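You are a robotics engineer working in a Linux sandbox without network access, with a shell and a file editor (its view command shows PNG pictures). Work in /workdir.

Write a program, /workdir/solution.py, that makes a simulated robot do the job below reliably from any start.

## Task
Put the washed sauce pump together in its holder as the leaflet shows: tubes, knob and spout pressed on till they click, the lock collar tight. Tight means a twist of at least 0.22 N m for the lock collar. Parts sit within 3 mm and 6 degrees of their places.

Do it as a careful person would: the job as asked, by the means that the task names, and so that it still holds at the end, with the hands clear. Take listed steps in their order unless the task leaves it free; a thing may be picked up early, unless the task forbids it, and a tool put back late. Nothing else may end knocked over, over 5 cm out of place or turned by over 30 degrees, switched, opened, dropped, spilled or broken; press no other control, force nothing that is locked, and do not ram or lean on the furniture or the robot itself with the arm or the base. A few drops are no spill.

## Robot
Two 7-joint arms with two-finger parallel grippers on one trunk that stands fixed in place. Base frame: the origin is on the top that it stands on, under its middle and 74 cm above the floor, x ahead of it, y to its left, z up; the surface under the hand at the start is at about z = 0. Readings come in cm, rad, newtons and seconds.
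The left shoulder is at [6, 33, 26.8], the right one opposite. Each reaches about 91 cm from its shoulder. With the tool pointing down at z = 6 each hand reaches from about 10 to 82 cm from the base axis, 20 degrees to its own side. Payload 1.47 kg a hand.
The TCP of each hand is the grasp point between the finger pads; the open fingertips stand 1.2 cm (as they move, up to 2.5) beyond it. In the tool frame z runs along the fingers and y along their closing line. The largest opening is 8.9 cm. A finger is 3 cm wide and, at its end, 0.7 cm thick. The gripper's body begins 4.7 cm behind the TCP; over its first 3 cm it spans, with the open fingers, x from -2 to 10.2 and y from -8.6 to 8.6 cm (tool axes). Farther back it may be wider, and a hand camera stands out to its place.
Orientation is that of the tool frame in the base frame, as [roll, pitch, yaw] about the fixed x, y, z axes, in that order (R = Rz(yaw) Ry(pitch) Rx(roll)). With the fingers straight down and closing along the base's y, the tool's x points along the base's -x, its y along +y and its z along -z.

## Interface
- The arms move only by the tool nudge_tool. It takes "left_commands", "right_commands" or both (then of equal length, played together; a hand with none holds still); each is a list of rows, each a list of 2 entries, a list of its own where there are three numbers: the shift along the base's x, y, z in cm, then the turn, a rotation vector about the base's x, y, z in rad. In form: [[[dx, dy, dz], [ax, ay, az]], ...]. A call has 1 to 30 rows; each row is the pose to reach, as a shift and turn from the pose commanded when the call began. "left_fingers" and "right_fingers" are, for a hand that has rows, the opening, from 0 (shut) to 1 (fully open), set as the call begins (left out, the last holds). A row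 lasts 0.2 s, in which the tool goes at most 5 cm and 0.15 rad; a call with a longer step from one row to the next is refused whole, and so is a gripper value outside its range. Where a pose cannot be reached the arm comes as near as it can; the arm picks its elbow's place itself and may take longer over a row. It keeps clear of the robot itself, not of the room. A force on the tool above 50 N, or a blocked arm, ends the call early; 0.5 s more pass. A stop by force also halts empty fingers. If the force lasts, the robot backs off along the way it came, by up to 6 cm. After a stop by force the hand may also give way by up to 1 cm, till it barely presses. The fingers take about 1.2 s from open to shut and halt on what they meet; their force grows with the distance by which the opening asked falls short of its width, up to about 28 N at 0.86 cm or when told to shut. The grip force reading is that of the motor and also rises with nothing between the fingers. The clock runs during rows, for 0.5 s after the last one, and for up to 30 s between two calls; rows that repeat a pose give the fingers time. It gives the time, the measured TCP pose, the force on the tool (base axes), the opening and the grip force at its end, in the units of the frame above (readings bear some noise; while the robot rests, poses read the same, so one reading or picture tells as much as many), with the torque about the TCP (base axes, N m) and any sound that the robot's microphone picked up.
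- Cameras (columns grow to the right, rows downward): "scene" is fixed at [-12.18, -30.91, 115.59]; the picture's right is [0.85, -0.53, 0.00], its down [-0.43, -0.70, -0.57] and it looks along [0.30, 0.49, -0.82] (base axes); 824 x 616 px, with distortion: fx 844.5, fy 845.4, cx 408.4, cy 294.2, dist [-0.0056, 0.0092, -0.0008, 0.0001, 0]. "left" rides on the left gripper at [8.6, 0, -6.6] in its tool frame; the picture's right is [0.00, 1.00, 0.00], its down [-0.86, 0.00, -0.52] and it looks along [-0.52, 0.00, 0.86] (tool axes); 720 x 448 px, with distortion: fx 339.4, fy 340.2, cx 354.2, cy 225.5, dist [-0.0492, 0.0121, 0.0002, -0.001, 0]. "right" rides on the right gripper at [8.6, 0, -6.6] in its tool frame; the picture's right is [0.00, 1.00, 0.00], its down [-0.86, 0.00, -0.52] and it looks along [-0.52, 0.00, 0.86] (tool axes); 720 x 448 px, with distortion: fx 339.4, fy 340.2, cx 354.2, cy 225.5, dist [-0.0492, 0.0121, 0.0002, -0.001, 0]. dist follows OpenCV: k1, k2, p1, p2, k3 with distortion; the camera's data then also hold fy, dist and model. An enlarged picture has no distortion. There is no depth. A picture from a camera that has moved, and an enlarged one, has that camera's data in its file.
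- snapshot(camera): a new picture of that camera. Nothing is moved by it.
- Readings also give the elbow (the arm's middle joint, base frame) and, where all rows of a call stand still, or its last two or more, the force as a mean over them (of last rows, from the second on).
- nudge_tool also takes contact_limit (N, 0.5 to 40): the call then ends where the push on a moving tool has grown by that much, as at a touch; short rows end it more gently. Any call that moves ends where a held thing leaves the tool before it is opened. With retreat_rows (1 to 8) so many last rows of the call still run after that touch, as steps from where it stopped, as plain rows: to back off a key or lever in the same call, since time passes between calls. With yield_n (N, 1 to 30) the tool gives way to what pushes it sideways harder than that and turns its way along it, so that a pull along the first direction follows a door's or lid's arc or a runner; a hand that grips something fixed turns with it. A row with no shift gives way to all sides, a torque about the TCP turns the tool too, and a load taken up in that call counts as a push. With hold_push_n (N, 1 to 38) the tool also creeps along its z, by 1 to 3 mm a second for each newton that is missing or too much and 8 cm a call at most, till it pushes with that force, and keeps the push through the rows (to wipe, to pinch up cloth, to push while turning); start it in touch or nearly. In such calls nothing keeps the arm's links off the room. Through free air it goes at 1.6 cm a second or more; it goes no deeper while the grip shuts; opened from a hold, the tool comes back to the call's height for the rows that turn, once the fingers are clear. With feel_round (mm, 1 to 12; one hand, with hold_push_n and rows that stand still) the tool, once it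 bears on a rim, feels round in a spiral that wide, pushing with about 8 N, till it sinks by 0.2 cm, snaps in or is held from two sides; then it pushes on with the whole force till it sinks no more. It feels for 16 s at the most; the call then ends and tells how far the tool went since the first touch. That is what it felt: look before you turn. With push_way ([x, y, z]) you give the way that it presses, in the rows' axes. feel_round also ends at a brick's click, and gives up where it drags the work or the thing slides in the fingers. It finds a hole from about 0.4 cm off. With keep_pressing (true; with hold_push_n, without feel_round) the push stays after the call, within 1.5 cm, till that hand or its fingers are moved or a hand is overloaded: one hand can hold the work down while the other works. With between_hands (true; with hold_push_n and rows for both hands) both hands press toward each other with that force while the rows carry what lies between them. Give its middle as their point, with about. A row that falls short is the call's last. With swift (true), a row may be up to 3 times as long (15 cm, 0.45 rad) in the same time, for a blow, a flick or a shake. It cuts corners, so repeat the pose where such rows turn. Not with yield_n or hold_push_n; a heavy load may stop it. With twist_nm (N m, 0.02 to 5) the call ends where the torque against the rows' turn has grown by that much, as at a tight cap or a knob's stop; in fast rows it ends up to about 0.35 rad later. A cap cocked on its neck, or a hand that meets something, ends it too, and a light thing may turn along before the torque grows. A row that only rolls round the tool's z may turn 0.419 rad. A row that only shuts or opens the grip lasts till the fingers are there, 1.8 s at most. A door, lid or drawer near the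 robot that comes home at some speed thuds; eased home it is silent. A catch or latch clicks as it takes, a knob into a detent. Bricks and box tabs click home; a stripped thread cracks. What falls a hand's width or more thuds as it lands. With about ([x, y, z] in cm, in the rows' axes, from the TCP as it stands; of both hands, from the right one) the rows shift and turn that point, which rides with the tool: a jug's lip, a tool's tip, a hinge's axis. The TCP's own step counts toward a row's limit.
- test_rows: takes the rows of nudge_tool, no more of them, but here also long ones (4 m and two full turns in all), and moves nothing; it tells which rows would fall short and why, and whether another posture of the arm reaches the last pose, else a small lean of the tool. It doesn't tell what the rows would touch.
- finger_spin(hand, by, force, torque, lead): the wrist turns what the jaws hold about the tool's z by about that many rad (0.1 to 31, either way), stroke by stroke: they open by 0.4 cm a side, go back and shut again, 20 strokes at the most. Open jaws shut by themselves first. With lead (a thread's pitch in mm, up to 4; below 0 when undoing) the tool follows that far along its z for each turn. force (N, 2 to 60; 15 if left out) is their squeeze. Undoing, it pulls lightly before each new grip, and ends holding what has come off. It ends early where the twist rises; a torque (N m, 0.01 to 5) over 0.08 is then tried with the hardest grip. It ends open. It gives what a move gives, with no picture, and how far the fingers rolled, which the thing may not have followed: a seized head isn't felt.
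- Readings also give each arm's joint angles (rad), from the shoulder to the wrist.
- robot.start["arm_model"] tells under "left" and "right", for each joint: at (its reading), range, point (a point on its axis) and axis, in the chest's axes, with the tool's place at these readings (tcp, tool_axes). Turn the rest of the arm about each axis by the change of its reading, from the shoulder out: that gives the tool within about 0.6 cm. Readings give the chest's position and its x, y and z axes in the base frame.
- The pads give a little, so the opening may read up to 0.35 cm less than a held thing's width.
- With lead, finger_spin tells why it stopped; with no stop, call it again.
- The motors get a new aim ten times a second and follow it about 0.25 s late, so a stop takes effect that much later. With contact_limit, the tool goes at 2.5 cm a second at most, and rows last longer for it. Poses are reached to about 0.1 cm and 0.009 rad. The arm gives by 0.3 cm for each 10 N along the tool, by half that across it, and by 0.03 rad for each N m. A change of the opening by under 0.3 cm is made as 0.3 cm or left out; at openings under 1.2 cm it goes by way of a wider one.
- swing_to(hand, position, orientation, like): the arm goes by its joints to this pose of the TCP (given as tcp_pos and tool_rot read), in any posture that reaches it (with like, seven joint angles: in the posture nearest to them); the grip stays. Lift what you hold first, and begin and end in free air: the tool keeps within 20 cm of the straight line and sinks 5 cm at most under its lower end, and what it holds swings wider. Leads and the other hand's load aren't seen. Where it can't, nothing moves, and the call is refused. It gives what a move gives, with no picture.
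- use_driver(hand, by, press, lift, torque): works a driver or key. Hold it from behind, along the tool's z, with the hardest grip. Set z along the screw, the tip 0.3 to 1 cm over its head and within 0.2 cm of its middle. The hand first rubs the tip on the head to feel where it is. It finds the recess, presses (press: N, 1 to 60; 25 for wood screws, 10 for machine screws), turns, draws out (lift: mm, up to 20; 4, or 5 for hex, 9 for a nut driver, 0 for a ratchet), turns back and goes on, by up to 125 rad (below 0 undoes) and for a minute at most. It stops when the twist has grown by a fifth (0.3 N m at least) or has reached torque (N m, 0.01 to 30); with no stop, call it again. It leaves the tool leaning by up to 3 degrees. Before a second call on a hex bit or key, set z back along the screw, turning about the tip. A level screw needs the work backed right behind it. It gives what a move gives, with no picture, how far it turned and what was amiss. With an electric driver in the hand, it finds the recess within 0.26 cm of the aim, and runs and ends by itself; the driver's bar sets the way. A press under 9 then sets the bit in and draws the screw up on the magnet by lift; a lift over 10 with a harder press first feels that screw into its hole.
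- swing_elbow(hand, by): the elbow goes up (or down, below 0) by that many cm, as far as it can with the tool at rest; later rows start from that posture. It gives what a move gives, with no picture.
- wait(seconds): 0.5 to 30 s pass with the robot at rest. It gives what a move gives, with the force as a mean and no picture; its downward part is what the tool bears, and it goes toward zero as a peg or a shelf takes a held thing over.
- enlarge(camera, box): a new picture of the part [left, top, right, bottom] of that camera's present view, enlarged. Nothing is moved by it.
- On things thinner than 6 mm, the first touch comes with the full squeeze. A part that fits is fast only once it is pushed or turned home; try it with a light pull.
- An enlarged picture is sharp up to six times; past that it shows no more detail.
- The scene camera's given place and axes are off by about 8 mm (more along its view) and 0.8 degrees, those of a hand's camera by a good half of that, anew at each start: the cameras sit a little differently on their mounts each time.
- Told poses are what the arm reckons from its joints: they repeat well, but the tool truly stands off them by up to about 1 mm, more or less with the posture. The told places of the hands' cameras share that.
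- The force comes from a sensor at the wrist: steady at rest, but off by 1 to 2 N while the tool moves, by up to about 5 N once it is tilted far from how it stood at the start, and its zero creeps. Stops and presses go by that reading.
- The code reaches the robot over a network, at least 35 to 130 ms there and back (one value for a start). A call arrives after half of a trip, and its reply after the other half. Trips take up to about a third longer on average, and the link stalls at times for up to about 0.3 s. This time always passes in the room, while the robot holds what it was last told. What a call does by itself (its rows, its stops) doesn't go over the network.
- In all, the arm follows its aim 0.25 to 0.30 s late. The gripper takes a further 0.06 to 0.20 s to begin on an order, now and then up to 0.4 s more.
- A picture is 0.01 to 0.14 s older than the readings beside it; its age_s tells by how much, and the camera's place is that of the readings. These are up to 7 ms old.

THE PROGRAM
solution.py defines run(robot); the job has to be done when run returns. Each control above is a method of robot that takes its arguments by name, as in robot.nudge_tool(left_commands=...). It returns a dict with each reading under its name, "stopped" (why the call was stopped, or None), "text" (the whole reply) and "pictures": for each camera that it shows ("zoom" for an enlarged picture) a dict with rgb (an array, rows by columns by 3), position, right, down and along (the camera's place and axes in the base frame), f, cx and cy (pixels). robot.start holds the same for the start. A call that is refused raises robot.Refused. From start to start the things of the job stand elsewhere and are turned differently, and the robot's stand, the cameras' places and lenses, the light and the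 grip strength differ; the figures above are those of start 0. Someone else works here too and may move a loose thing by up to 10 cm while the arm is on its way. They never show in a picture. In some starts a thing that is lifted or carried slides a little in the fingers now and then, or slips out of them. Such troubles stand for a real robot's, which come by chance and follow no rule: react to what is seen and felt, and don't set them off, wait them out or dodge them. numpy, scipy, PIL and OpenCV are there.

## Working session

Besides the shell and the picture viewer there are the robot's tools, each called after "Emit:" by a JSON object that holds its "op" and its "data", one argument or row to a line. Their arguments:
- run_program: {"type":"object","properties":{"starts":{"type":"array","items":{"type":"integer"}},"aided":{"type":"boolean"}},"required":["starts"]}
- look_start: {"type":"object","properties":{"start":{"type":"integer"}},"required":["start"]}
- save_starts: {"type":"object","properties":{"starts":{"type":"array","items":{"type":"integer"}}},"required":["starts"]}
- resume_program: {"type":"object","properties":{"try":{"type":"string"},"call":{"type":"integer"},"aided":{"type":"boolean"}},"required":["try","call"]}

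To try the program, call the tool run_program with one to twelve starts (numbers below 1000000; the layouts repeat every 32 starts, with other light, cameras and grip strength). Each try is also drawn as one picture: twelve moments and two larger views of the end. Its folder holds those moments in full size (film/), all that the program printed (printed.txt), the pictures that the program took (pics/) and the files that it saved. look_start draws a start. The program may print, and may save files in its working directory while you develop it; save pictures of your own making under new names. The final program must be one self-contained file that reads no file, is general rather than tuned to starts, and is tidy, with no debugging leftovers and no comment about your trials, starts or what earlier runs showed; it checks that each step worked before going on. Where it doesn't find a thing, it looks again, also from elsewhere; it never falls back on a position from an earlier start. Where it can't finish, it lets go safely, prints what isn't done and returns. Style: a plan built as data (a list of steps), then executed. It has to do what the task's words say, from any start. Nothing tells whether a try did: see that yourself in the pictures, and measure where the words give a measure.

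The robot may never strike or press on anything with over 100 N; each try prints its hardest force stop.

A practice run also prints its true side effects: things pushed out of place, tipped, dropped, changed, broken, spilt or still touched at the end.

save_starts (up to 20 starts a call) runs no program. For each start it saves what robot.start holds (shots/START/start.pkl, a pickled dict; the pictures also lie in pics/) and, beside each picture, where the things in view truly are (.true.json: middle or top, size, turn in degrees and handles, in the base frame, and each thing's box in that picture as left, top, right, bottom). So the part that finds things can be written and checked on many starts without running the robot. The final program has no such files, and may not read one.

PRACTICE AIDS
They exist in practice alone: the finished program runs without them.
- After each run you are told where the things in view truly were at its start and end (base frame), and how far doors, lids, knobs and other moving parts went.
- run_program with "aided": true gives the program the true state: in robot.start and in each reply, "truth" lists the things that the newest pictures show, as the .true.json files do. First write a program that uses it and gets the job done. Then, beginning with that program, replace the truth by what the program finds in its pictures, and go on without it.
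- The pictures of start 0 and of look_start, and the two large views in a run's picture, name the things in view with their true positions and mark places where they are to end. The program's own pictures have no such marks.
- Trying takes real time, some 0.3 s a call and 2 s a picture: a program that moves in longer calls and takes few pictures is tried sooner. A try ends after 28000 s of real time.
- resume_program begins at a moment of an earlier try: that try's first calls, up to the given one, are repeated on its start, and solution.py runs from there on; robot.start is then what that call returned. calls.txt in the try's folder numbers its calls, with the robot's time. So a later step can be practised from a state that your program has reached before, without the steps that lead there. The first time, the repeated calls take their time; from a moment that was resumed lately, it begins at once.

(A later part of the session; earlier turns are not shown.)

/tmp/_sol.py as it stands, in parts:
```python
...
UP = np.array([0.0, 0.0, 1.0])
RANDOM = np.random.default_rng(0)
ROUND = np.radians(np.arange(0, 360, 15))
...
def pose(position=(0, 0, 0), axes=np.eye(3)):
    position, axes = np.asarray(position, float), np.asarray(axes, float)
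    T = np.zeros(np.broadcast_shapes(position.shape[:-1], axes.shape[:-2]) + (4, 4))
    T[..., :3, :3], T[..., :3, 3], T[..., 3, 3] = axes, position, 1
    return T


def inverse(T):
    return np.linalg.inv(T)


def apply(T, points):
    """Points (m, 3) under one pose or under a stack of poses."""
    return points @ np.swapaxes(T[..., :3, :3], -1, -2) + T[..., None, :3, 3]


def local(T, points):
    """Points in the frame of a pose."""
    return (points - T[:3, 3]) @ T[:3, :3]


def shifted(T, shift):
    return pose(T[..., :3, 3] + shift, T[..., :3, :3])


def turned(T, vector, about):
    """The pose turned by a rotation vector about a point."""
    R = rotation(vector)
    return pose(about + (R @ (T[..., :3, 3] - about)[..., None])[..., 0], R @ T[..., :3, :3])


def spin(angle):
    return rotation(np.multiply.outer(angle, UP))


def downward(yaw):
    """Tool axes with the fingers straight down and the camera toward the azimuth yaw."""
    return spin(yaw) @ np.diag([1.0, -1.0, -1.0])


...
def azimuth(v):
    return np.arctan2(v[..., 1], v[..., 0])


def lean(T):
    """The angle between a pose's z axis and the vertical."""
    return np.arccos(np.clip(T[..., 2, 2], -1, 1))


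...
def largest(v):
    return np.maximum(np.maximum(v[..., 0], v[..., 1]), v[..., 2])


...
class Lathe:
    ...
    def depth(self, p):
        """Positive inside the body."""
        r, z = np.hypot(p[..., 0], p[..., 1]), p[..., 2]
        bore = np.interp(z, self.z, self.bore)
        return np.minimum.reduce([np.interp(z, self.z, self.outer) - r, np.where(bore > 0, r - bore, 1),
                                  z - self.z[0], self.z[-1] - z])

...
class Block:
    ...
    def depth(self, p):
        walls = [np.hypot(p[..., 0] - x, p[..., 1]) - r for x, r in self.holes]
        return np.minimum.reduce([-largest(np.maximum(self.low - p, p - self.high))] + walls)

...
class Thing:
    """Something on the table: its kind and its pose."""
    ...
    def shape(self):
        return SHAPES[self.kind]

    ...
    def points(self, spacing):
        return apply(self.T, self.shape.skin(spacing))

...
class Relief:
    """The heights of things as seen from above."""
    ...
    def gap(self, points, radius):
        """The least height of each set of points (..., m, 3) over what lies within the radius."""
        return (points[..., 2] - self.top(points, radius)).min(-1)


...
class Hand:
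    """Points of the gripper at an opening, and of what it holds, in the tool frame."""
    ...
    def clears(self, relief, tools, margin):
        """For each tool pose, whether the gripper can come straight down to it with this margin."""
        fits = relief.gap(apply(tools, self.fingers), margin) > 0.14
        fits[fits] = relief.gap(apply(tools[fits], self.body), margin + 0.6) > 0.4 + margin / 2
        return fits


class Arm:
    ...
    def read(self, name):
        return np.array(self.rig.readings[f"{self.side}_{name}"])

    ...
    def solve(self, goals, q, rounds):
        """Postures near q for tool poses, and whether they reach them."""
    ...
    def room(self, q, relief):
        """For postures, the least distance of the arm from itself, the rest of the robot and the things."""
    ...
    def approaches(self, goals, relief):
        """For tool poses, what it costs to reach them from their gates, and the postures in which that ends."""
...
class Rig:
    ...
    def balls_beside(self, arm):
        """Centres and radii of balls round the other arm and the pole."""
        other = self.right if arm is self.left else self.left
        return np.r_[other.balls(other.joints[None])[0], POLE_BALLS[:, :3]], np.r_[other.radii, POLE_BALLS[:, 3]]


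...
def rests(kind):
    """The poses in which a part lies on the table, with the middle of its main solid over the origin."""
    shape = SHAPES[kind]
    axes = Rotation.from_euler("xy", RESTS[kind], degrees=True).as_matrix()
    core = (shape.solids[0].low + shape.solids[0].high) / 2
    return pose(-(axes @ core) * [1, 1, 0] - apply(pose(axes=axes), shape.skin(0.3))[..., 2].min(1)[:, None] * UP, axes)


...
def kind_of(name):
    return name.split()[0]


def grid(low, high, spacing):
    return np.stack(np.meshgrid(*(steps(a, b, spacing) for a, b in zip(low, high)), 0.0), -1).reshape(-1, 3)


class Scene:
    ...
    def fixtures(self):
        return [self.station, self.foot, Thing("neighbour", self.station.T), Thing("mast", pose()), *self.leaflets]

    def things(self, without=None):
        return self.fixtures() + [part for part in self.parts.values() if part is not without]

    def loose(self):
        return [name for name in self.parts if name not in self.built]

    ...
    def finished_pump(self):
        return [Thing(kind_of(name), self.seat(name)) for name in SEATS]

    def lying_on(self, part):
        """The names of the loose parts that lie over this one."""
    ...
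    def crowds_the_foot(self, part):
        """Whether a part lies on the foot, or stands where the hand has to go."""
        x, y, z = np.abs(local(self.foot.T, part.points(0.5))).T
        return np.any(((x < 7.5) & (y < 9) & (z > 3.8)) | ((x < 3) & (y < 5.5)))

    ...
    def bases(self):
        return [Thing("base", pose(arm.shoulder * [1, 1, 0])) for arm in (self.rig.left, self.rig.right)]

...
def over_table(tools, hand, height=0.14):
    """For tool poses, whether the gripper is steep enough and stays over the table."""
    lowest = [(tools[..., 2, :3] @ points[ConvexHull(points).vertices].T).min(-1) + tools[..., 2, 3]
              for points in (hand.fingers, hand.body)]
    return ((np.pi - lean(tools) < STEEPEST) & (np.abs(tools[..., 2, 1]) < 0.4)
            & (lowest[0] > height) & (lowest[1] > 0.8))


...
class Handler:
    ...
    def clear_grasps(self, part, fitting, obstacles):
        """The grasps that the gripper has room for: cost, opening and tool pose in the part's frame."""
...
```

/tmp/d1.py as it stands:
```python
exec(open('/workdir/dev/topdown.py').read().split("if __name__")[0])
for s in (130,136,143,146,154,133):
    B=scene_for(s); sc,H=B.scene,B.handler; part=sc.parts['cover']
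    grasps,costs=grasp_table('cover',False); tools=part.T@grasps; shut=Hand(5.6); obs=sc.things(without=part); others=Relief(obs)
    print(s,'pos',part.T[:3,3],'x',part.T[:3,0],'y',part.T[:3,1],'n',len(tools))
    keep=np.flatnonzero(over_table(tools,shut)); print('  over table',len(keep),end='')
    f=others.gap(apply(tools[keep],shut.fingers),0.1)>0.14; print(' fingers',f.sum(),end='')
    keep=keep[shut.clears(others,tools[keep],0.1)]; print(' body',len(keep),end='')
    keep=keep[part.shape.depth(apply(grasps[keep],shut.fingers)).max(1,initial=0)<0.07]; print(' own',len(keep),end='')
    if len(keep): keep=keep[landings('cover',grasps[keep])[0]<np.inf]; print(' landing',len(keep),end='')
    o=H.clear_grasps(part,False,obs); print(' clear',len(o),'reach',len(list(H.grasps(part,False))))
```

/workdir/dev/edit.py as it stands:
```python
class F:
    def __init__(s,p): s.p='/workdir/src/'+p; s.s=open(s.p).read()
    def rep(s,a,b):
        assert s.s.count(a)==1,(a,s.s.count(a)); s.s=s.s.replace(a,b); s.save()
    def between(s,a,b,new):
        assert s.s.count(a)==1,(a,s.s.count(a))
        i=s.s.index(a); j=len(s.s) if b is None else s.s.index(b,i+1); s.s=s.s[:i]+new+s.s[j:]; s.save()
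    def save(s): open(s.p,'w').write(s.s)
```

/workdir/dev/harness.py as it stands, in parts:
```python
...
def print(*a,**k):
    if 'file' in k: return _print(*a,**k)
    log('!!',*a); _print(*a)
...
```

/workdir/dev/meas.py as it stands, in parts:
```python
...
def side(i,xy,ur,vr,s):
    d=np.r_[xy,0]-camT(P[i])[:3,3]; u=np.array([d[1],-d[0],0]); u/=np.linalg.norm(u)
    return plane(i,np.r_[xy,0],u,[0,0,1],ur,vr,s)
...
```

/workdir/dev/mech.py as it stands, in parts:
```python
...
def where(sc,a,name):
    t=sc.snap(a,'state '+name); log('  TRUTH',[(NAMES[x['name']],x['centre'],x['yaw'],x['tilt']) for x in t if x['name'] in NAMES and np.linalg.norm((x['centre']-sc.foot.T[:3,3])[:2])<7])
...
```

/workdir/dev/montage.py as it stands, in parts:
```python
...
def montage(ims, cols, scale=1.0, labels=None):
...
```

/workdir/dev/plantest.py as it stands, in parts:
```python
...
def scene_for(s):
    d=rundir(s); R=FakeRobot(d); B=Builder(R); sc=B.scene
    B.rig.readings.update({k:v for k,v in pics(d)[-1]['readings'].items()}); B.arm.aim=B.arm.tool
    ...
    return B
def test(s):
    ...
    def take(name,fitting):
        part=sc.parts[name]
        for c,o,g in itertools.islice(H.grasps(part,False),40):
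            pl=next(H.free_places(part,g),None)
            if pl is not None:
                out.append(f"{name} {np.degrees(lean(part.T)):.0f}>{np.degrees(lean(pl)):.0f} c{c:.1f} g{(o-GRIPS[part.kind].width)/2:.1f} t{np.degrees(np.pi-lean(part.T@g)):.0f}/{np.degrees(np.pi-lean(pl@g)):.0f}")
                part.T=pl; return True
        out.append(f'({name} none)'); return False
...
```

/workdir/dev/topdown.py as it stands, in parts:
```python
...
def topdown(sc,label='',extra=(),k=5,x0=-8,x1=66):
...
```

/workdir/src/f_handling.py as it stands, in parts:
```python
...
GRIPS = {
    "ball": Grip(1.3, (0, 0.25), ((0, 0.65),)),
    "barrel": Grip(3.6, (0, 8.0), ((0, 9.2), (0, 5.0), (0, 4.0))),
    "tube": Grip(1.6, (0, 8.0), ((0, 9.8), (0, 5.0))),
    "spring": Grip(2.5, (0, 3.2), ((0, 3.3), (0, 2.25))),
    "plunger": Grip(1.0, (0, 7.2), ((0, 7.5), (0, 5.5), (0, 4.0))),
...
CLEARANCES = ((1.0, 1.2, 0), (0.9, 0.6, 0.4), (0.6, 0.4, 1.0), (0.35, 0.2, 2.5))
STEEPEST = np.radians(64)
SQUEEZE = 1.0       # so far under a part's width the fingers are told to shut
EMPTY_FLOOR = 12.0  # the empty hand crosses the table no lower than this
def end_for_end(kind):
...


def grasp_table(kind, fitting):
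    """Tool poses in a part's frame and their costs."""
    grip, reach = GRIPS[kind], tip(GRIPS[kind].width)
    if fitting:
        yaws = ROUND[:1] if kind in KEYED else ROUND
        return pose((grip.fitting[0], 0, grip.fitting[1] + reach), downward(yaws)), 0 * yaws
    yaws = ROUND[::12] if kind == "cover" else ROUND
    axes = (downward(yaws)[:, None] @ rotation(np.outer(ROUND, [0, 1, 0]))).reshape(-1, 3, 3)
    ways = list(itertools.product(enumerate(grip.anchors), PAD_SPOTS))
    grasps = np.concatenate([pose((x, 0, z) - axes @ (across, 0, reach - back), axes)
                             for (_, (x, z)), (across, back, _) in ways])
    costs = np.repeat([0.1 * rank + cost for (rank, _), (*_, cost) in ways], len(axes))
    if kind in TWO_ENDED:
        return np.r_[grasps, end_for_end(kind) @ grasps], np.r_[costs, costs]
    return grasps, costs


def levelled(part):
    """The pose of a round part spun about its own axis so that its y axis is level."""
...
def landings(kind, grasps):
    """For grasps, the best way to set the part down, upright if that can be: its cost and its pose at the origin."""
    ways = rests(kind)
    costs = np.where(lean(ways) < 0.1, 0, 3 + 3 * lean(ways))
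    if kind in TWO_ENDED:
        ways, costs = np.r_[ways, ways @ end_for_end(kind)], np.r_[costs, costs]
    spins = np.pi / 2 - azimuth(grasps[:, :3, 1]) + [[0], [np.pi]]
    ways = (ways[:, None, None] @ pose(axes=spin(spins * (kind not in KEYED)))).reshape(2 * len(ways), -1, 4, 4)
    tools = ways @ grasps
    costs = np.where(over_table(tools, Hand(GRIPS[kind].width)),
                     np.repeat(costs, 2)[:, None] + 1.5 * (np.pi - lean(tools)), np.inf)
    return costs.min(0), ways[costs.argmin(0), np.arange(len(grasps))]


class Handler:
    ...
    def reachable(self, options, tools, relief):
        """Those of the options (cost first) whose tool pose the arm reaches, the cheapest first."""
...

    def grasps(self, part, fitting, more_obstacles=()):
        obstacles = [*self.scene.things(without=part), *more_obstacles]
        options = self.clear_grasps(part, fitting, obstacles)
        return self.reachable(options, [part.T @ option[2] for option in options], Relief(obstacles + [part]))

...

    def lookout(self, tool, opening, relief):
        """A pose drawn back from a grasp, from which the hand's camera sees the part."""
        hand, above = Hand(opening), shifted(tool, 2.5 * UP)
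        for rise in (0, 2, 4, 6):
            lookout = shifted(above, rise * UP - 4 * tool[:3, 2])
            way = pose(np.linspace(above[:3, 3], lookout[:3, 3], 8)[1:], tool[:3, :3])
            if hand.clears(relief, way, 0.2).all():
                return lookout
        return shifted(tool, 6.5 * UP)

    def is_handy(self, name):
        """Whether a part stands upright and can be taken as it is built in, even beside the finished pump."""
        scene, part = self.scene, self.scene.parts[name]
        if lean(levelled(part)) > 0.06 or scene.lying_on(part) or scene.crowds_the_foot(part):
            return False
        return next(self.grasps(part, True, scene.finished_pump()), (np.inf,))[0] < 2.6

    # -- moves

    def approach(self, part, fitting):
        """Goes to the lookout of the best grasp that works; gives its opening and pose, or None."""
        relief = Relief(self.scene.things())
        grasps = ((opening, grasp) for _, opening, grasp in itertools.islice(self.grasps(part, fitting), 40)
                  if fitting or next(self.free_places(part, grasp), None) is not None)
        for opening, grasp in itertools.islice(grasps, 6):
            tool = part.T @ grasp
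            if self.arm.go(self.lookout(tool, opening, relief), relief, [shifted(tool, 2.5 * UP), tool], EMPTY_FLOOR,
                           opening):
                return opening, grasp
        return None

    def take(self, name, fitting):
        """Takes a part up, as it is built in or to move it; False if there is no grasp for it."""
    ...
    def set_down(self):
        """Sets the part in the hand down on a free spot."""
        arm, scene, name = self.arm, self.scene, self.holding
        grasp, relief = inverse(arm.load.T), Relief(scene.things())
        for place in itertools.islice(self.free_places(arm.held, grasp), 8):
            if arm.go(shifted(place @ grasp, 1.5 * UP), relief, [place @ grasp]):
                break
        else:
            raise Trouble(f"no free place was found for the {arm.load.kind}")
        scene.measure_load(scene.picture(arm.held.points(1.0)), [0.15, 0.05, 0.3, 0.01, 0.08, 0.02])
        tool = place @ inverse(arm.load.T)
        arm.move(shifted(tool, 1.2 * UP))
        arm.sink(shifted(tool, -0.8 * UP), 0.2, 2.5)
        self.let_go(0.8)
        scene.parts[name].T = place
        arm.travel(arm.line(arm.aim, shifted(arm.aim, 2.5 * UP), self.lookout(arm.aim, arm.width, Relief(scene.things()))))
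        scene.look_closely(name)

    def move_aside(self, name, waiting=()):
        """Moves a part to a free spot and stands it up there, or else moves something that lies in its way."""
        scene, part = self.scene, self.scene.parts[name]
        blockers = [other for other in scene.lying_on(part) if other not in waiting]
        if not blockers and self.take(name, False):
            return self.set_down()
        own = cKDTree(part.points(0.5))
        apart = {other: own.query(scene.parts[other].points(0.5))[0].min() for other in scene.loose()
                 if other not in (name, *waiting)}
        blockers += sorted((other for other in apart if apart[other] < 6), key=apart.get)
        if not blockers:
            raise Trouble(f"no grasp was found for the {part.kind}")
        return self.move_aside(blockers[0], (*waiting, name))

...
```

```bash
cd /workdir; sed -i "1s/.*/__n=__name__; __name__='x'; exec(open('\/workdir\/dev\/plantest.py').read()); __name__=__n/" dev/topdown.py; sed -i "1s/.*/__name__='x'; exec(open('\/workdir\/dev\/topdown.py').read())/" /tmp/d1.py; python /tmp/d1.py
```

```text
130 pos [41.6   8.17  0.92] x [-0.    1.   -0.02] y [-0.95  0.    0.33] n 2160
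  over table 0 fingers 0 body 0 own 0 clear 0 reach 0
136 pos [36.68 19.15  0.93] x [ 0.99 -0.16 -0.01] y [0.15 0.92 0.36] n 2160
  over table 0 fingers 0 body 0 own 0 clear 0 reach 0
143 pos [47.23 37.32  0.88] x [ 0.03 -1.    0.  ] y [ 0.94  0.03 -0.34] n 2160
  over table 0 fingers 0 body 0 own 0 clear 0 reach 0
146 pos [37.64  6.33  0.64] x [-0.04  1.   -0.  ] y [-0.97 -0.04 -0.25] n 2160
  over table 0 fingers 0 body 0 own 0 clear 0 reach 0
154 pos [41.68  7.55  0.85] x [-0.98 -0.18  0.  ] y [ 0.18 -0.93  0.34] n 2160
  over table 0 fingers 0 body 0 own 0 clear 0 reach 0
133 pos [46.31  6.18  1.13] x [-0.24 -0.97  0.  ] y [ 0.97 -0.24 -0.02] n 2160
  over table 420 fingers 290 body 72 own 72 landing 20 clear 6 reach 6
```

```bash
cd /workdir; cat > /tmp/d2.py <<'EOF'
__name__='x'; exec(open('/workdir/dev/topdown.py').read())
for s in (133,131):
    B=scene_for(s); sc,H=B.scene,B.handler; arm=B.arm
    print(s,'station',sc.station.T[:3,3],'right joints',B.rig.right.joints, {n:p.middle for n,p in sc.parts.items() if 'ring' in n})
    relief=Relief(sc.fixtures()+sc.finished_pump())
    ys=np.arange(72,-37,-6)
    print('   ',' '.join(f'{y:6d}' for y in ys))
    for x in range(52,4,-5):
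        row=[]
        for y in ys:
            c=arm.approaches(pose((x,y,2.8),downward(ROUND)),relief)[0]
            row.append(f'{min(c.min(),9.9):3.1f}/{np.isfinite(c).sum():2d}')
        print(f'{x:3d}',' '.join(row))
EOF
python /tmp/d2.py
```

```text
133 station [29.92  1.39  0.  ] right joints [-1.31 -0.47 -0.06  2.05 -0.03  1.55 -1.36] {'ring 1': array([ 45.68, -11.69,   0.6 ]), 'ring 2': array([ 13.19, -27.39,   0.6 ]), 'spring': array([36.56,  9.98,  1.19])}
        72     66     60     54     48     42     36     30     24     18     12      6      0     -6    -12    -18    -24    -30    -36
 52 0.0/23 0.0/23 0.0/23 0.0/23 0.0/23 0.0/23 0.0/23 0.0/23 1.5/23 9.9/ 0 9.9/ 0 9.9/ 0 9.9/ 0 9.9/ 0 9.9/ 0 9.9/ 0 9.9/ 0 9.9/ 0 9.9/ 0
 47 0.0/23 0.0/23 0.0/23 0.0/23 0.0/23 0.0/23 0.0/23 0.0/23 0.0/23 0.0/23 0.0/23 0.0/23 0.0/23 0.0/23 0.0/23 0.0/23 0.0/23 9.9/ 0 9.9/ 0
 42 0.0/23 0.0/23 0.0/22 0.0/23 0.0/22 0.0/23 0.0/23 0.0/23 0.0/23 0.0/22 0.0/23 0.5/22 0.6/23 0.0/23 0.0/23 0.0/23 0.0/23 1.2/23 9.9/ 0
 37 0.0/23 0.0/23 0.0/23 0.0/23 0.0/23 0.0/23 0.1/23 0.1/23 0.0/23 0.0/23 0.0/23 9.9/ 0 9.9/ 0 0.6/23 0.4/23 0.0/23 0.0/23 0.0/23 9.9/ 0
 32 0.0/23 0.0/22 0.0/23 0.0/23 0.2/23 0.6/23 0.8/24 0.8/24 0.6/23 0.2/23 9.9/ 0 9.9/ 0 9.9/ 0 9.9/ 0 1.7/23 0.0/23 0.0/23 0.0/23 9.9/ 0
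 27 0.0/23 0.0/23 0.0/22 0.3/23 0.8/23 1.2/24 9.9/ 0 9.9/ 0 1.2/24 0.8/23 9.9/ 0 9.9/ 0 9.9/ 0 9.9/ 0 1.7/23 0.0/22 0.0/23 0.2/23 1.4/23
 22 0.0/22 0.0/23 0.0/23 0.8/24 9.9/ 0 9.9/ 0 9.9/ 0 9.9/ 0 9.9/ 0 9.9/ 0 0.8/24 9.9/ 0 0.3/23 0.4/22 0.4/23 0.0/23 1.7/23 9.9/ 0 9.9/ 0
 17 0.0/23 0.0/23 0.4/24 1.1/23 9.9/ 0 9.9/ 0 9.9/ 0 9.9/ 0 9.9/ 0 9.9/ 0 1.1/23 0.4/24 0.0/23 0.3/23 0.0/23 0.4/23 9.9/ 0 9.9/ 0 9.9/ 0
 12 0.0/23 0.0/23 0.6/23 9.9/ 0 9.9/ 0 9.9/ 0 9.9/ 0 9.9/ 0 9.9/ 0 9.9/ 0 9.9/ 0 0.6/20 0.0/18 0.0/20 0.0/22 0.7/21 9.9/ 0 9.9/ 0 9.9/ 0
  7 0.0/23 0.0/23 0.7/23 9.9/ 0 9.9/ 0 9.9/ 0 9.9/ 0 9.9/ 0 9.9/ 0 9.9/ 0 9.9/ 0 2.0/ 7 9.9/ 0 1.3/ 7 0.0/20 0.0/19 9.9/ 0 9.9/ 0 9.9/ 0
131 station [30.  31.6  0. ] right joints [-1.3  -0.47 -0.07  2.05 -0.03  1.56 -1.36] {'ring 1': array([ 9.83, 11.48,  0.6 ]), 'ring 2': array([15.82, 10.05,  0.6 ]), 'spring': array([29.32, 18.79,  2.25])}
        72     66     60     54     48     42     36     30     24     18     12      6      0     -6    -12    -18    -24    -30    -36
 52 0.0/23 0.0/23 0.0/23 9.9/ 0 9.9/ 0 9.9/ 0 9.9/ 0 9.9/ 0 9.9/ 0 9.9/ 0 9.9/ 0 1.7/23 0.0/23 0.0/23 0.0/23 0.0/23 9.9/ 0 9.9/ 0 9.9/ 0
 47 0.0/23 0.0/23 0.0/23 0.0/23 0.0/23 0.0/23 0.0/23 0.0/23 0.0/23 0.0/23 0.0/23 0.0/23 0.0/23 0.0/23 0.0/23 0.0/23 0.0/23 9.9/ 0 9.9/ 0
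 42 0.0/23 0.0/23 0.0/22 0.0/23 0.0/22 0.4/23 0.6/23 0.6/23 0.4/23 0.0/22 0.0/23 0.0/22 0.0/23 0.0/23 0.0/23 0.0/23 0.0/23 0.0/23 9.9/ 0
 37 0.0/23 0.0/23 0.0/23 0.0/23 0.0/23 0.6/23 9.9/ 0 9.9/ 0 1.6/23 0.3/23 0.0/23 0.0/23 0.0/23 0.0/23 0.0/23 0.0/23 0.0/23 0.0/23 9.9/ 0
 32 0.0/23 0.0/22 0.0/23 0.0/23 0.3/23 9.9/ 0 9.9/ 0 9.9/ 0 9.9/ 0 2.0/23 0.0/23 0.0/23 0.0/22 0.0/23 0.0/23 0.0/23 0.0/23 0.0/23 9.9/ 0
 27 0.0/23 0.0/23 0.0/22 0.3/23 0.8/23 1.2/24 9.9/ 0 9.9/ 0 9.9/ 0 2.5/23 0.3/23 0.0/22 0.0/23 0.0/23 0.0/23 0.0/22 0.0/23 0.2/23 1.4/23
 22 0.0/22 0.0/23 0.1/23 0.8/24 9.9/ 0 9.9/ 0 9.9/ 0 9.9/ 0 9.9/ 0 9.9/ 0 0.8/24 0.1/23 0.0/23 0.0/22 0.0/23 0.0/23 1.7/23 9.9/ 0 9.9/ 0
 17 0.0/23 0.0/23 0.4/24 1.1/23 9.9/ 0 9.9/ 0 9.9/ 0 9.9/ 0 9.9/ 0 9.9/ 0 1.1/23 0.4/24 0.0/23 0.0/23 0.0/23 0.4/23 9.9/ 0 9.9/ 0 9.9/ 0
 12 0.0/23 0.0/23 0.6/23 9.9/ 0 9.9/ 0 9.9/ 0 9.9/ 0 9.9/ 0 9.9/ 0 9.9/ 0 9.9/ 0 0.6/20 0.0/18 0.0/20 0.0/22 0.7/21 9.9/ 0 9.9/ 0 9.9/ 0
  7 0.0/23 0.0/23 0.7/23 9.9/ 0 9.9/ 0 9.9/ 0 9.9/ 0 9.9/ 0 9.9/ 0 9.9/ 0 9.9/ 0 2.0/ 7 9.9/ 0 1.3/ 7 0.0/20 0.0/19 9.9/ 0 9.9/ 0 9.9/ 0
```

```bash
cd /workdir; cat > /tmp/d3.py <<'EOF'
__name__='x'; exec(open('/workdir/dev/topdown.py').read())
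B=scene_for(133); sc,H=B.scene,B.handler; arm=B.arm; part=sc.parts['ring 2']
print(B.rig.balls_beside(arm)[0][:22])
obs=sc.things(without=part); o=H.clear_grasps(part,False,obs); print(len(o))
tools=np.array([part.T@g for _,_,g in o]); rel=Relief(obs)
c,q=arm.approaches(tools,rel); good=arm.solve(tools,q,1)[1]; room=arm.room(q,rel)
balls=arm.balls(q); others,radii=B.rig.balls_beside(arm)
d=np.linalg.norm(balls[:,6:,None]-others,axis=3)-arm.radii[6:,None]-radii
for k in np.argsort(-room*good)[:12]:
    i,j=np.unravel_index(d[k].argmin(),d[k].shape)
    print(f'{o[k][0]:.1f} tilt {np.degrees(np.pi-lean(tools[k])):.0f} az {np.degrees(azimuth(-tools[k][:3,2])):.0f} good {good[k]} room {room[k]:.1f} q5 {q[k,5]:.2f} ball {i+6} vs {j}',c[k])
EOF
python /tmp/d3.py
```

```text
[[  6.01 -33.    -0.2 ]
 [  6.01 -33.     5.8 ]
 [  6.01 -33.    10.8 ]
 [  6.01 -33.    16.8 ]
 [  6.01 -33.    21.8 ]
 [  6.01 -33.    26.8 ]
 [ 14.21 -30.78  26.8 ]
 [ 13.5  -28.16  32.15]
 [  9.42 -26.46  37.5 ]
 [  4.12 -26.02  41.07]
 [  3.58 -24.28  46.88]
 [  3.44 -24.77  55.28]
 [ -4.38 -26.47  55.14]
 [ -2.32 -31.91  59.3 ]
 [  5.68 -36.39  62.92]
 [  6.92 -42.26  62.85]
 [  3.76 -49.06  62.78]
 [  2.35 -54.47  62.72]
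 [  3.98 -59.75  62.65]
 [ 10.36 -58.47  62.7 ]
 [ 11.93 -65.91  62.23]
 [ 11.94 -65.93  56.23]]
310
5.1 tilt 60 az 45 good True room 3.8 q5 0.95 ball 31 vs 0 0.1142408744677768
5.1 tilt 60 az 30 good True room 3.8 q5 1.12 ball 30 vs 0 0.13116691481099013
5.1 tilt 60 az 60 good True room 3.3 q5 0.80 ball 31 vs 0 0.4203207081409827
5.1 tilt 60 az 15 good True room 3.3 q5 1.33 ball 30 vs 0 0.441214538647513
5.1 tilt 60 az 75 good True room 2.7 q5 0.69 ball 31 vs 0 1.0004885527206961
5.1 tilt 60 az -0 good True room 2.7 q5 1.58 ball 30 vs 0 0.8082775571621275
3.6 tilt 30 az 45 good True room 2.6 q5 0.51 ball 30 vs 0 0.8534229914536284
3.6 tilt 30 az 30 good True room 2.5 q5 0.72 ball 31 vs 0 0.8705747664074552
4.4 tilt 45 az 45 good True room 2.3 q5 0.66 ball 25 vs 3 1.0251377016091252
4.4 tilt 45 az 30 good True room 2.3 q5 0.88 ball 25 vs 3 1.0257132077550652
4.4 tilt 45 az 60 good True room 2.3 q5 0.43 ball 25 vs 3 1.0430834643812628
4.4 tilt 45 az 15 good True room 2.3 q5 1.10 ball 25 vs 3 1.0447761504196664
```

```bash
cd /workdir; cat > /tmp/e1.py <<'EOF'
import sys; sys.path.insert(0,'/workdir/dev')
from edit import F
f=F('f_handling.py')
f.rep('''STEEPEST = np.radians(64)
''','''ROLLS = np.radians([0, 10, 20, -10, -20])       # how far the cover may lean across the jaws
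STEEPEST = np.radians(64)
EASY = 2.6          # a grasp that costs less has room to spare
''')
f.rep('''def grasp_table(kind, fitting):''','''def rolled(height):
    """The turns of the cover about its long edges at this height that lift its other side."""
    return turned(pose(), np.outer(ROLLS, [1, 0, 0]), np.outer(np.sign(ROLLS), [0, -2.8, 0]) + height * UP)


def settled(kind, T):
    """The pose in which a part comes to lie when it is let go on the table in this one."""
    return pose(T[:3, 3] * [1, 1, 0], spin(azimuth(T[:3, 0]))) if kind == "cover" else T


def grasp_table(kind, fitting):''')
f.rep('''        return np.r_[grasps, end_for_end(kind) @ grasps], np.r_[costs, costs]
''','''        return np.r_[grasps, end_for_end(kind) @ grasps], np.r_[costs, costs]
    if kind == "cover":
        return np.concatenate(inverse(rolled(0.8))[:, None] @ grasps), np.add.outer(np.abs(ROLLS), costs).ravel()
''')
f.rep('''    ways = rests(kind)
    costs = np.where(lean(ways) < 0.1, 0, 3 + 3 * lean(ways))
''','''    ways = rolled(0) if kind == "cover" else rests(kind)
    costs = 3 * lean(ways) + 3 * (lean(ways) > 0.5)
''')
f.between('''    def grasps(self, part, fitting, more_obstacles=()):''','''    def lookout(''','''    def grasps(self, part, fitting, obstacles):
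        options = self.clear_grasps(part, fitting, obstacles)
        return self.reachable(options, [part.T @ option[2] for option in options], Relief(obstacles + [part]))

    def cheapest(self, part, fitting, obstacles):
        return next(self.grasps(part, fitting, obstacles), (np.inf,))[0]

    def free_places(self, part, grasp):
        """Poses for a part at free spots of the table where the arm can set it down with this grasp,
        first those from which it can go on with it."""
        scene = self.scene
        things = scene.things(without=part) + scene.finished_pump() + scene.bases()
        relief, resting = Relief(things), landings(part.kind, grasp[None])[1][0]
        resting = shifted(resting, -Thing(part.kind, resting).middle * [1, 1, 0])
        radius = np.linalg.norm(Thing(part.kind, resting).points(1.0)[:, :2], axis=1).max()
        marks = grid((-17, -35), (17, 35), 1.5)
        marks = marks[largest(np.abs(marks) - [7.5, 9, 99]) > radius + 0.5]
        spots = apply(scene.station.T, marks)
        room = cKDTree(np.concatenate([thing.points(1.0)[:, :2] for thing in things])).query(spots[:, :2])[0] - radius
        out = np.linalg.norm((spots - self.arm.shoulder)[:, :2], axis=1)
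        costs = (0.5 * (6 - room).clip(0) + 0.3 * (np.abs(out - 41) - 13).clip(0)
                 + 0.15 * (15 - np.linalg.norm(marks, axis=1)).clip(0)
                 + 0.01 * np.linalg.norm(spots - part.middle, axis=1))
        chosen = []
        for k in np.argsort(costs):
            if room[k] > 1.8 and len(chosen) < 12 and all(np.linalg.norm(spots[k] - spots[j]) > 3.5 for j in chosen):
                chosen.append(k)
        places = (pose(spots[chosen][:, None], spin(ROUND[::2])) @ resting).reshape(-1, 4, 4)
        costs = np.repeat(costs[chosen], len(ROUND[::2])) + RANDOM.uniform(0, 0.7, len(places))
        fits = Hand(GRIPS[part.kind].width + 1.6).clears(relief, shifted(places @ grasp, 0.1 * UP), 0.8)
        order = np.flatnonzero(fits)[np.argsort(costs[fits])]
        others = []
        for _, place in self.reachable(list(zip(costs[order], places[order])), places[order] @ grasp, relief):
            moved = Thing(part.kind, settled(part.kind, place))
            upright = lean(levelled(moved)) < 0.06
            if len(others) < 20 and self.cheapest(moved, upright, things) < (EASY if upright else 2 * EASY):
                yield place
            else:
                others.append(place)
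        yield from others

''')
f.between('''    def is_handy(self, name):''','''    # -- moves''','''    def is_handy(self, name):
        """Whether a part stands upright and can be taken as it is built in, even beside the finished pump."""
        scene, part = self.scene, self.scene.parts[name]
        if lean(levelled(part)) > 0.06 or scene.lying_on(part) or scene.crowds_the_foot(part):
            return False
        others = scene.things(without=part)
        cost = self.cheapest(part, True, others + scene.finished_pump())
        return cost < EASY or cost < self.cheapest(part, False, others) + 0.5

    def in_the_way(self, part, waiting):
        """The names of the loose parts that keep the gripper from this one, the nearest first."""
        scene = self.scene
        movable = {name: scene.parts[name] for name in scene.loose() if name not in waiting}
        found = next(self.grasps(part, False, [thing for thing in scene.things(without=part)
                                               if thing not in movable.values()]), None)
        if found is None:
            return []
        hand, tools = Hand(found[1]), (part.T @ found[2])[None]
        return sorted(movable, key=lambda name: (hand.clears(Relief([movable[name]]), tools, 0.6)[0],
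                                                 np.linalg.norm(movable[name].middle - part.middle)))

''')
f.rep('''itertools.islice(self.grasps(part, fitting), 40)
''','''itertools.islice(self.grasps(part, fitting, self.scene.things(without=part)), 40)
''')
f.rep('''        scene.parts[name].T = place
''','''        scene.parts[name].T = settled(kind_of(name), place)
''')
f.rep('''[0.15, 0.05, 0.3, 0.01, 0.08, 0.02]''','''[0.15, 0.05, 0.3, 0.03, 0.08, 0.02]''')
f.between('''        own = cKDTree(part.points(0.5))''','''        if not blockers:
            raise''','''        blockers = blockers or self.in_the_way(part, (name, *waiting))
''')
EOF
python /tmp/e1.py; sed -i 's/H.grasps(part,False),40/H.grasps(part,False,sc.things(without=part)),40/; s/part.T=pl; return True/part.T=settled(part.kind,pl); return True/' dev/plantest.py; (python dev/plantest.py $(seq 128 143) > /tmp/p1.txt 2>&1 & python dev/plantest.py $(seq 144 159) > /tmp/p2.txt 2>&1; wait); cat /tmp/p1.txt /tmp/p2.txt
```

```text
128 10s barrel 87>0 c4.6 g1.0 t31/60 | ball 2 0>0 c3.4 g1.0 t15/15 | ring 1 1>0 c1.1 g1.0 t1/0 | ring 2 2>0 c3.2 g0.9 t2/0
129 16s cover 0>0 c3.7 g1.0 t15/15 | barrel 85>0 c2.3 g1.0 t25/60 | ball 1 0>0 c4.6 g0.6 t30/30 | ring 1 0>0 c2.1 g1.0 t15/15 | knob 0>0 c0.2 g1.0 t0/0 | spout 1>0 c0.1 g1.0 t1/0
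130 17s (cover none) | **no grasp was found for the cover** | barrel 85>0 c3.1 g1.0 t40/45 | spring 2>0 c0.1 g1.0 t2/0 | collar 0>0 c1.3 g1.0 t15/15 | ring 1 0>0 c0.4 g1.0 t0/0 | knob 0>0 c0.0 g1.0 t0/0
131 22s cover 1>0 c0.6 g1.0 t1/0 | barrel 98>0 c3.6 g1.0 t38/60 | spring 0>0 c0.3 g1.0 t0/0 | ball 1 0>0 c1.5 g0.9 t0/0 | collar 2>0 c3.2 g1.0 t32/30 | ring 1 0>0 c2.2 g1.0 t15/15
132 17s cover 10>0 c1.3 g1.0 t10/0 | barrel 87>0 c2.6 g1.0 t27/60 | ball 1 0>0 c1.6 g1.0 t0/0 | ring 1 0>0 c4.0 g1.0 t30/30 | ring 2 0>0 c1.8 g1.0 t15/15 | knob 0>0 c2.0 g1.0 t30/30 | spout 0>0 c2.1 g1.0 t30/30
133 13s cover 1>10 c4.6 g0.9 t9/0 | barrel 87>0 c2.7 g1.0 t27/60 | spring 90>0 c3.8 g0.9 t30/60 | ball 1 0>0 c3.2 g0.9 t15/15 | ball 2 0>0 c3.6 g1.0 t30/30 | ring 2 0>0 c4.0 g1.0 t30/30
134 25s cover 7>0 c1.3 g1.0 t7/0 | barrel 87>0 c2.9 g1.0 t27/60 | plunger 0>0 c1.9 g1.0 t30/30 | ball 1 0>0 c2.0 g0.6 t0/0 | ball 2 0>0 c3.8 g1.0 t30/30 | collar 0>0 c0.4 g1.0 t0/0 | ring 1 0>0 c0.5 g1.0 t0/0
135 12s cover 12>10 c1.4 g1.0 t6/0 | barrel 87>87 c8.2 g1.0 t3/3 | barrel 87>0 c2.4 g1.0 t27/60 | ball 2 0>0 c1.6 g1.0 t0/0 | collar 0>0 c0.2 g1.0 t0/0
136 12s cover 21>20 c3.8 g1.0 t1/0 | barrel 87>0 c2.8 g1.0 t57/30 | ball 1 0>0 c3.8 g1.0 t30/30 | ball 2 0>0 c3.2 g1.0 t15/15 | collar 0>0 c1.5 g1.0 t15/15 | ring 1 0>0 c4.0 g1.0 t30/30 | ring 2 25>0 c1.6 g1.0 t25/0
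137 20s cover 0>0 c0.4 g1.0 t0/0 | barrel 87>0 c4.8 g0.9 t57/30 | spring 0>0 c1.2 g1.0 t0/0 | ball 2 0>0 c3.9 g1.0 t30/30 | collar 0>0 c2.0 g1.0 t15/15 | ring 1 0>0 c2.2 g1.0 t15/15
138 32s cover 4>0 c5.6 g0.4 t15/15 | cover 0>0 c3.4 g1.0 t15/15 | cover 0>0 c3.4 g1.0 t15/15 | cover 0>0 c3.4 g1.0 t15/15 | cover 0>0 c3.4 g1.0 t15/15 | cover 0>0 c3.5 g1.0 t15/15 | **the cover could not be laid ready** | barrel 87>87 c7.8 g1.0 t3/3 | barrel 87>0 c2.7 g1.0 t42/45 | spring 0>0 c1.2 g1.0 t0/0 | spout 0>0 c0.0 g1.0 t0/0
139 10s cover 4>0 c3.0 g1.0 t4/0 | barrel 87>0 c2.9 g1.0 t42/45 | ball 2 0>0 c0.4 g1.0 t0/0 | collar 0>0 c1.2 g1.0 t15/15 | spout 0>0 c1.0 g0.9 t0/0
140 19s cover 0>0 c1.2 g1.0 t0/0 | barrel 87>0 c2.8 g1.0 t27/60 | plunger 96>96 c10.9 g1.0 t24/24 | plunger 96>0 c3.7 g1.0 t36/60 | ball 1 0>0 c0.4 g1.0 t0/0 | ball 2 0>0 c2.0 g0.9 t0/0 | ring 2 0>0 c1.0 g1.0 t0/0
141 12s cover 0>0 c0.4 g1.0 t0/0 | barrel 87>0 c2.4 g1.0 t27/60 | spring 12>0 c0.5 g1.0 t12/0 | ball 2 0>0 c3.0 g0.6 t0/0 | ring 1 0>0 c0.6 g1.0 t0/0
142 17s barrel 81>0 c2.8 g1.0 t36/45 | plunger 96>96 c11.7 g0.6 t24/24 | plunger 96>0 c5.1 g0.6 t36/60 | ball 1 0>0 c0.8 g0.9 t0/0 | ring 1 0>0 c2.1 g1.0 t15/15 | knob 0>0 c2.0 g1.0 t15/15
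143 12s (cover none) | **no grasp was found for the cover** | barrel 87>0 c5.7 g0.9 t31/60 | plunger 96>96 c12.6 g0.6 t24/24 | plunger 96>0 c3.6 g1.0 t36/60 | spring 0>0 c1.9 g1.0 t30/30 | ball 2 0>0 c2.6 g1.0 t0/0
144 18s cover 9>0 c1.5 g1.0 t9/0 | barrel 87>87 c8.1 g1.0 t3/3 | barrel 87>0 c2.8 g0.9 t27/60 | ball 2 0>0 c4.0 g1.0 t30/30 | ring 2 0>0 c3.0 g0.6 t0/0 | spout 0>0 c0.2 g1.0 t0/0
145 18s cover 0>0 c1.2 g0.9 t0/0 | barrel 95>0 c5.3 g0.6 t35/60 | plunger 0>0 c0.0 g1.0 t0/0 | ring 1 0>0 c0.4 g1.0 t0/0 | knob 0>0 c0.0 g1.0 t0/0 | spout 0>0 c0.8 g1.0 t15/15
146 19s (cover none) | **no grasp was found for the cover** | barrel 87>0 c5.9 g0.9 t31/60 | spring 0>0 c1.3 g1.0 t15/15 | ball 2 0>0 c2.0 g0.6 t0/0 | ring 1 0>0 c0.4 g1.0 t0/0 | knob 0>0 c1.6 g0.9 t15/15
147 17s cover 1>0 c1.5 g0.9 t1/0 | barrel 87>0 c7.0 g1.0 t31/60 | plunger 0>0 c0.8 g1.0 t15/15 | ball 1 0>0 c0.4 g1.0 t0/0 | ring 1 0>0 c1.6 g1.0 t0/0
148 12s cover 10>0 c2.7 g0.9 t10/0 | barrel 87>0 c2.4 g1.0 t27/60 | plunger 0>0 c0.0 g1.0 t0/0 | ball 2 0>0 c4.0 g0.9 t30/30 | ring 1 6>0 c0.7 g1.0 t6/0 | ring 2 6>0 c0.6 g1.0 t6/0
149 18s cover 1>0 c1.4 g1.0 t1/0 | barrel 87>0 c2.4 g1.0 t27/60 | spring 0>0 c1.3 g1.0 t15/15 | ball 1 0>0 c0.4 g1.0 t0/0 | ring 2 0>0 c2.3 g0.9 t15/15
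150 18s barrel 87>0 c4.7 g1.0 t31/60 | spring 90>180 c5.1 g0.9 t30/60 | ball 1 0>0 c0.8 g0.9 t0/0 | ball 2 0>0 c3.4 g0.9 t0/0 | collar 0>0 c3.2 g1.0 t30/30 | ring 1 0>0 c0.8 g0.9 t0/0 | knob 0>0 c0.9 g1.0 t15/15 | spout 0>0 c1.0 g1.0 t15/15
151 18s cover 6>0 c3.4 g1.0 t6/0 | barrel 87>0 c5.3 g0.9 t31/60 | ball 1 0>0 c0.8 g0.9 t0/0 | ball 2 0>0 c3.2 g1.0 t15/15 | collar 0>0 c2.8 g1.0 t30/30 | ring 1 0>0 c4.0 g1.0 t30/30 | ring 2 2>0 c1.6 g0.9 t2/0 | spout 0>0 c0.0 g1.0 t0/0
152 14s barrel 96>0 c2.8 g1.0 t36/60 | spring 0>0 c1.2 g1.0 t15/15 | ball 2 0>0 c4.0 g0.9 t30/30
153 10s plunger 47>0 c1.2 g1.0 t2/45 | barrel 87>0 c4.1 g0.6 t27/60 | ball 1 0>0 c1.4 g0.9 t0/0 | spout 0>0 c0.0 g1.0 t0/0
154 19s (cover none) | **no grasp was found for the cover** | barrel 87>87 c8.3 g1.0 t3/3 | barrel 87>0 c2.4 g1.0 t27/60 | ball 2 0>0 c2.0 g0.6 t0/0 | collar 0>0 c1.4 g1.0 t0/0 | ring 1 0>0 c0.5 g1.0 t0/0 | spout 0>0 c0.0 g1.0 t0/0
155 9s barrel 87>0 c3.2 g1.0 t42/45 | ball 2 0>0 c6.1 g0.9 t60/60 | ring 2 0>0 c2.4 g1.0 t15/15 | knob 0>0 c1.0 g1.0 t15/15
156 26s cover 0>0 c0.6 g1.0 t0/0 | barrel 87>0 c3.6 g1.0 t42/45 | plunger 0>0 c0.0 g1.0 t0/0 | spring 0>0 c1.3 g1.0 t15/15 | ball 1 0>0 c0.8 g0.9 t0/0 | (ball 2 none) | **no grasp was found for the ball**
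157 14s cover 15>10 c1.8 g1.0 t7/0 | barrel 87>0 c2.4 g1.0 t27/60 | ball 1 0>0 c3.8 g1.0 t30/30 | ball 2 0>0 c3.5 g0.3 t0/0 | knob 0>0 c1.2 g1.0 t15/15 | spout 0>0 c2.8 g0.9 t0/0
158 10s cover 0>0 c0.7 g1.0 t0/0 | barrel 87>0 c4.1 g0.6 t27/60 | ring 1 0>0 c1.8 g1.0 t15/15 | ring 2 0>0 c0.4 g1.0 t0/0
159 21s plunger 78>0 c3.0 g1.0 t18/60 | cover 1>0 c0.5 g1.0 t1/0 | barrel 87>0 c2.5 g1.0 t27/60 | ball 1 0>0 c3.0 g0.6 t0/0 | ball 2 0>0 c0.4 g1.0 t0/0 | ring 2 0>0 c3.8 g0.6 t15/15 | knob 0>0 c0.1 g1.0 t0/0 | spout 0>0 c0.0 g1.0 t0/0
```

```bash
cd /workdir; cat > /tmp/d1.py <<'EOF'
__name__='x'; exec(open('/workdir/dev/topdown.py').read())
ims=[]
for s in (130,143,146,154,138):
    B=scene_for(s); sc,H=B.scene,B.handler; part=sc.parts['cover']
    grasps,costs=grasp_table('cover',False); tools=part.T@grasps; shut=Hand(5.6); obs=sc.things(without=part); others=Relief(obs)
    print(s,'pos',local(sc.station.T,part.T[:3,3]),'x',part.T[:3,0],'y',part.T[:3,1],'low',part.points(0.3)[:,2].min())
    keep=np.flatnonzero(over_table(tools,shut)); print('  over table',len(keep),end='')
    f=others.gap(apply(tools[keep],shut.fingers),0.1)>0.14; print(' fingers',f.sum(),end='')
    keep=keep[shut.clears(others,tools[keep],0.1)]; print(' body',len(keep),end='')
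    keep=keep[part.shape.depth(apply(grasps[keep],shut.fingers)).max(1,initial=0)<0.07]; print(' own',len(keep),end='')
    if len(keep): keep=keep[landings('cover',grasps[keep])[0]<np.inf]; print(' landing',len(keep),end='')
    o=H.clear_grasps(part,False,obs); print(' clear',len(o),'reach',len(list(H.grasps(part,False,obs))))
    im=topdown(sc,s,k=14); y1=sc.station.T[1,3]+42; x=sc.station.T[0,3]
    ims.append(im[int((66-x-26)*14):int((66-x+6)*14),22*14:54*14])
cv2.imwrite('/tmp/td.png',montage(ims,3))
EOF
python /tmp/d1.py
```

```text
130 pos [16.72  1.66  0.92] x [-0.    1.   -0.02] y [-0.95  0.    0.33] low -0.08952136897008589
  over table 18 fingers 8 body 0 own 0 clear 0 reach 0
143 pos [17.06  5.74  0.88] x [ 0.03 -1.    0.  ] y [ 0.94  0.03 -0.34] low -0.08334081393994419
  over table 20 fingers 6 body 0 own 0 clear 0 reach 0
146 pos [7.72 4.75 0.64] x [-0.04  1.   -0.  ] y [-0.97 -0.04 -0.25] low -0.08368091188682247
  over table 12 fingers 6 body 6 own 6 landing 6 clear 0 reach 0
154 pos [11.69  6.14  0.85] x [-0.98 -0.18  0.  ] y [ 0.18 -0.93  0.34] low -0.11237130382703053
  over table 0 fingers 0 body 0 own 0 clear 0 reach 0
138 pos [ 5.3  10.25  0.63] x [0.98 0.19 0.01] y [-0.19  0.98  0.06] low 0.3880027704494896
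  over table 215 fingers 29 body 24 own 24 landing 24 clear 9 reach 9
```

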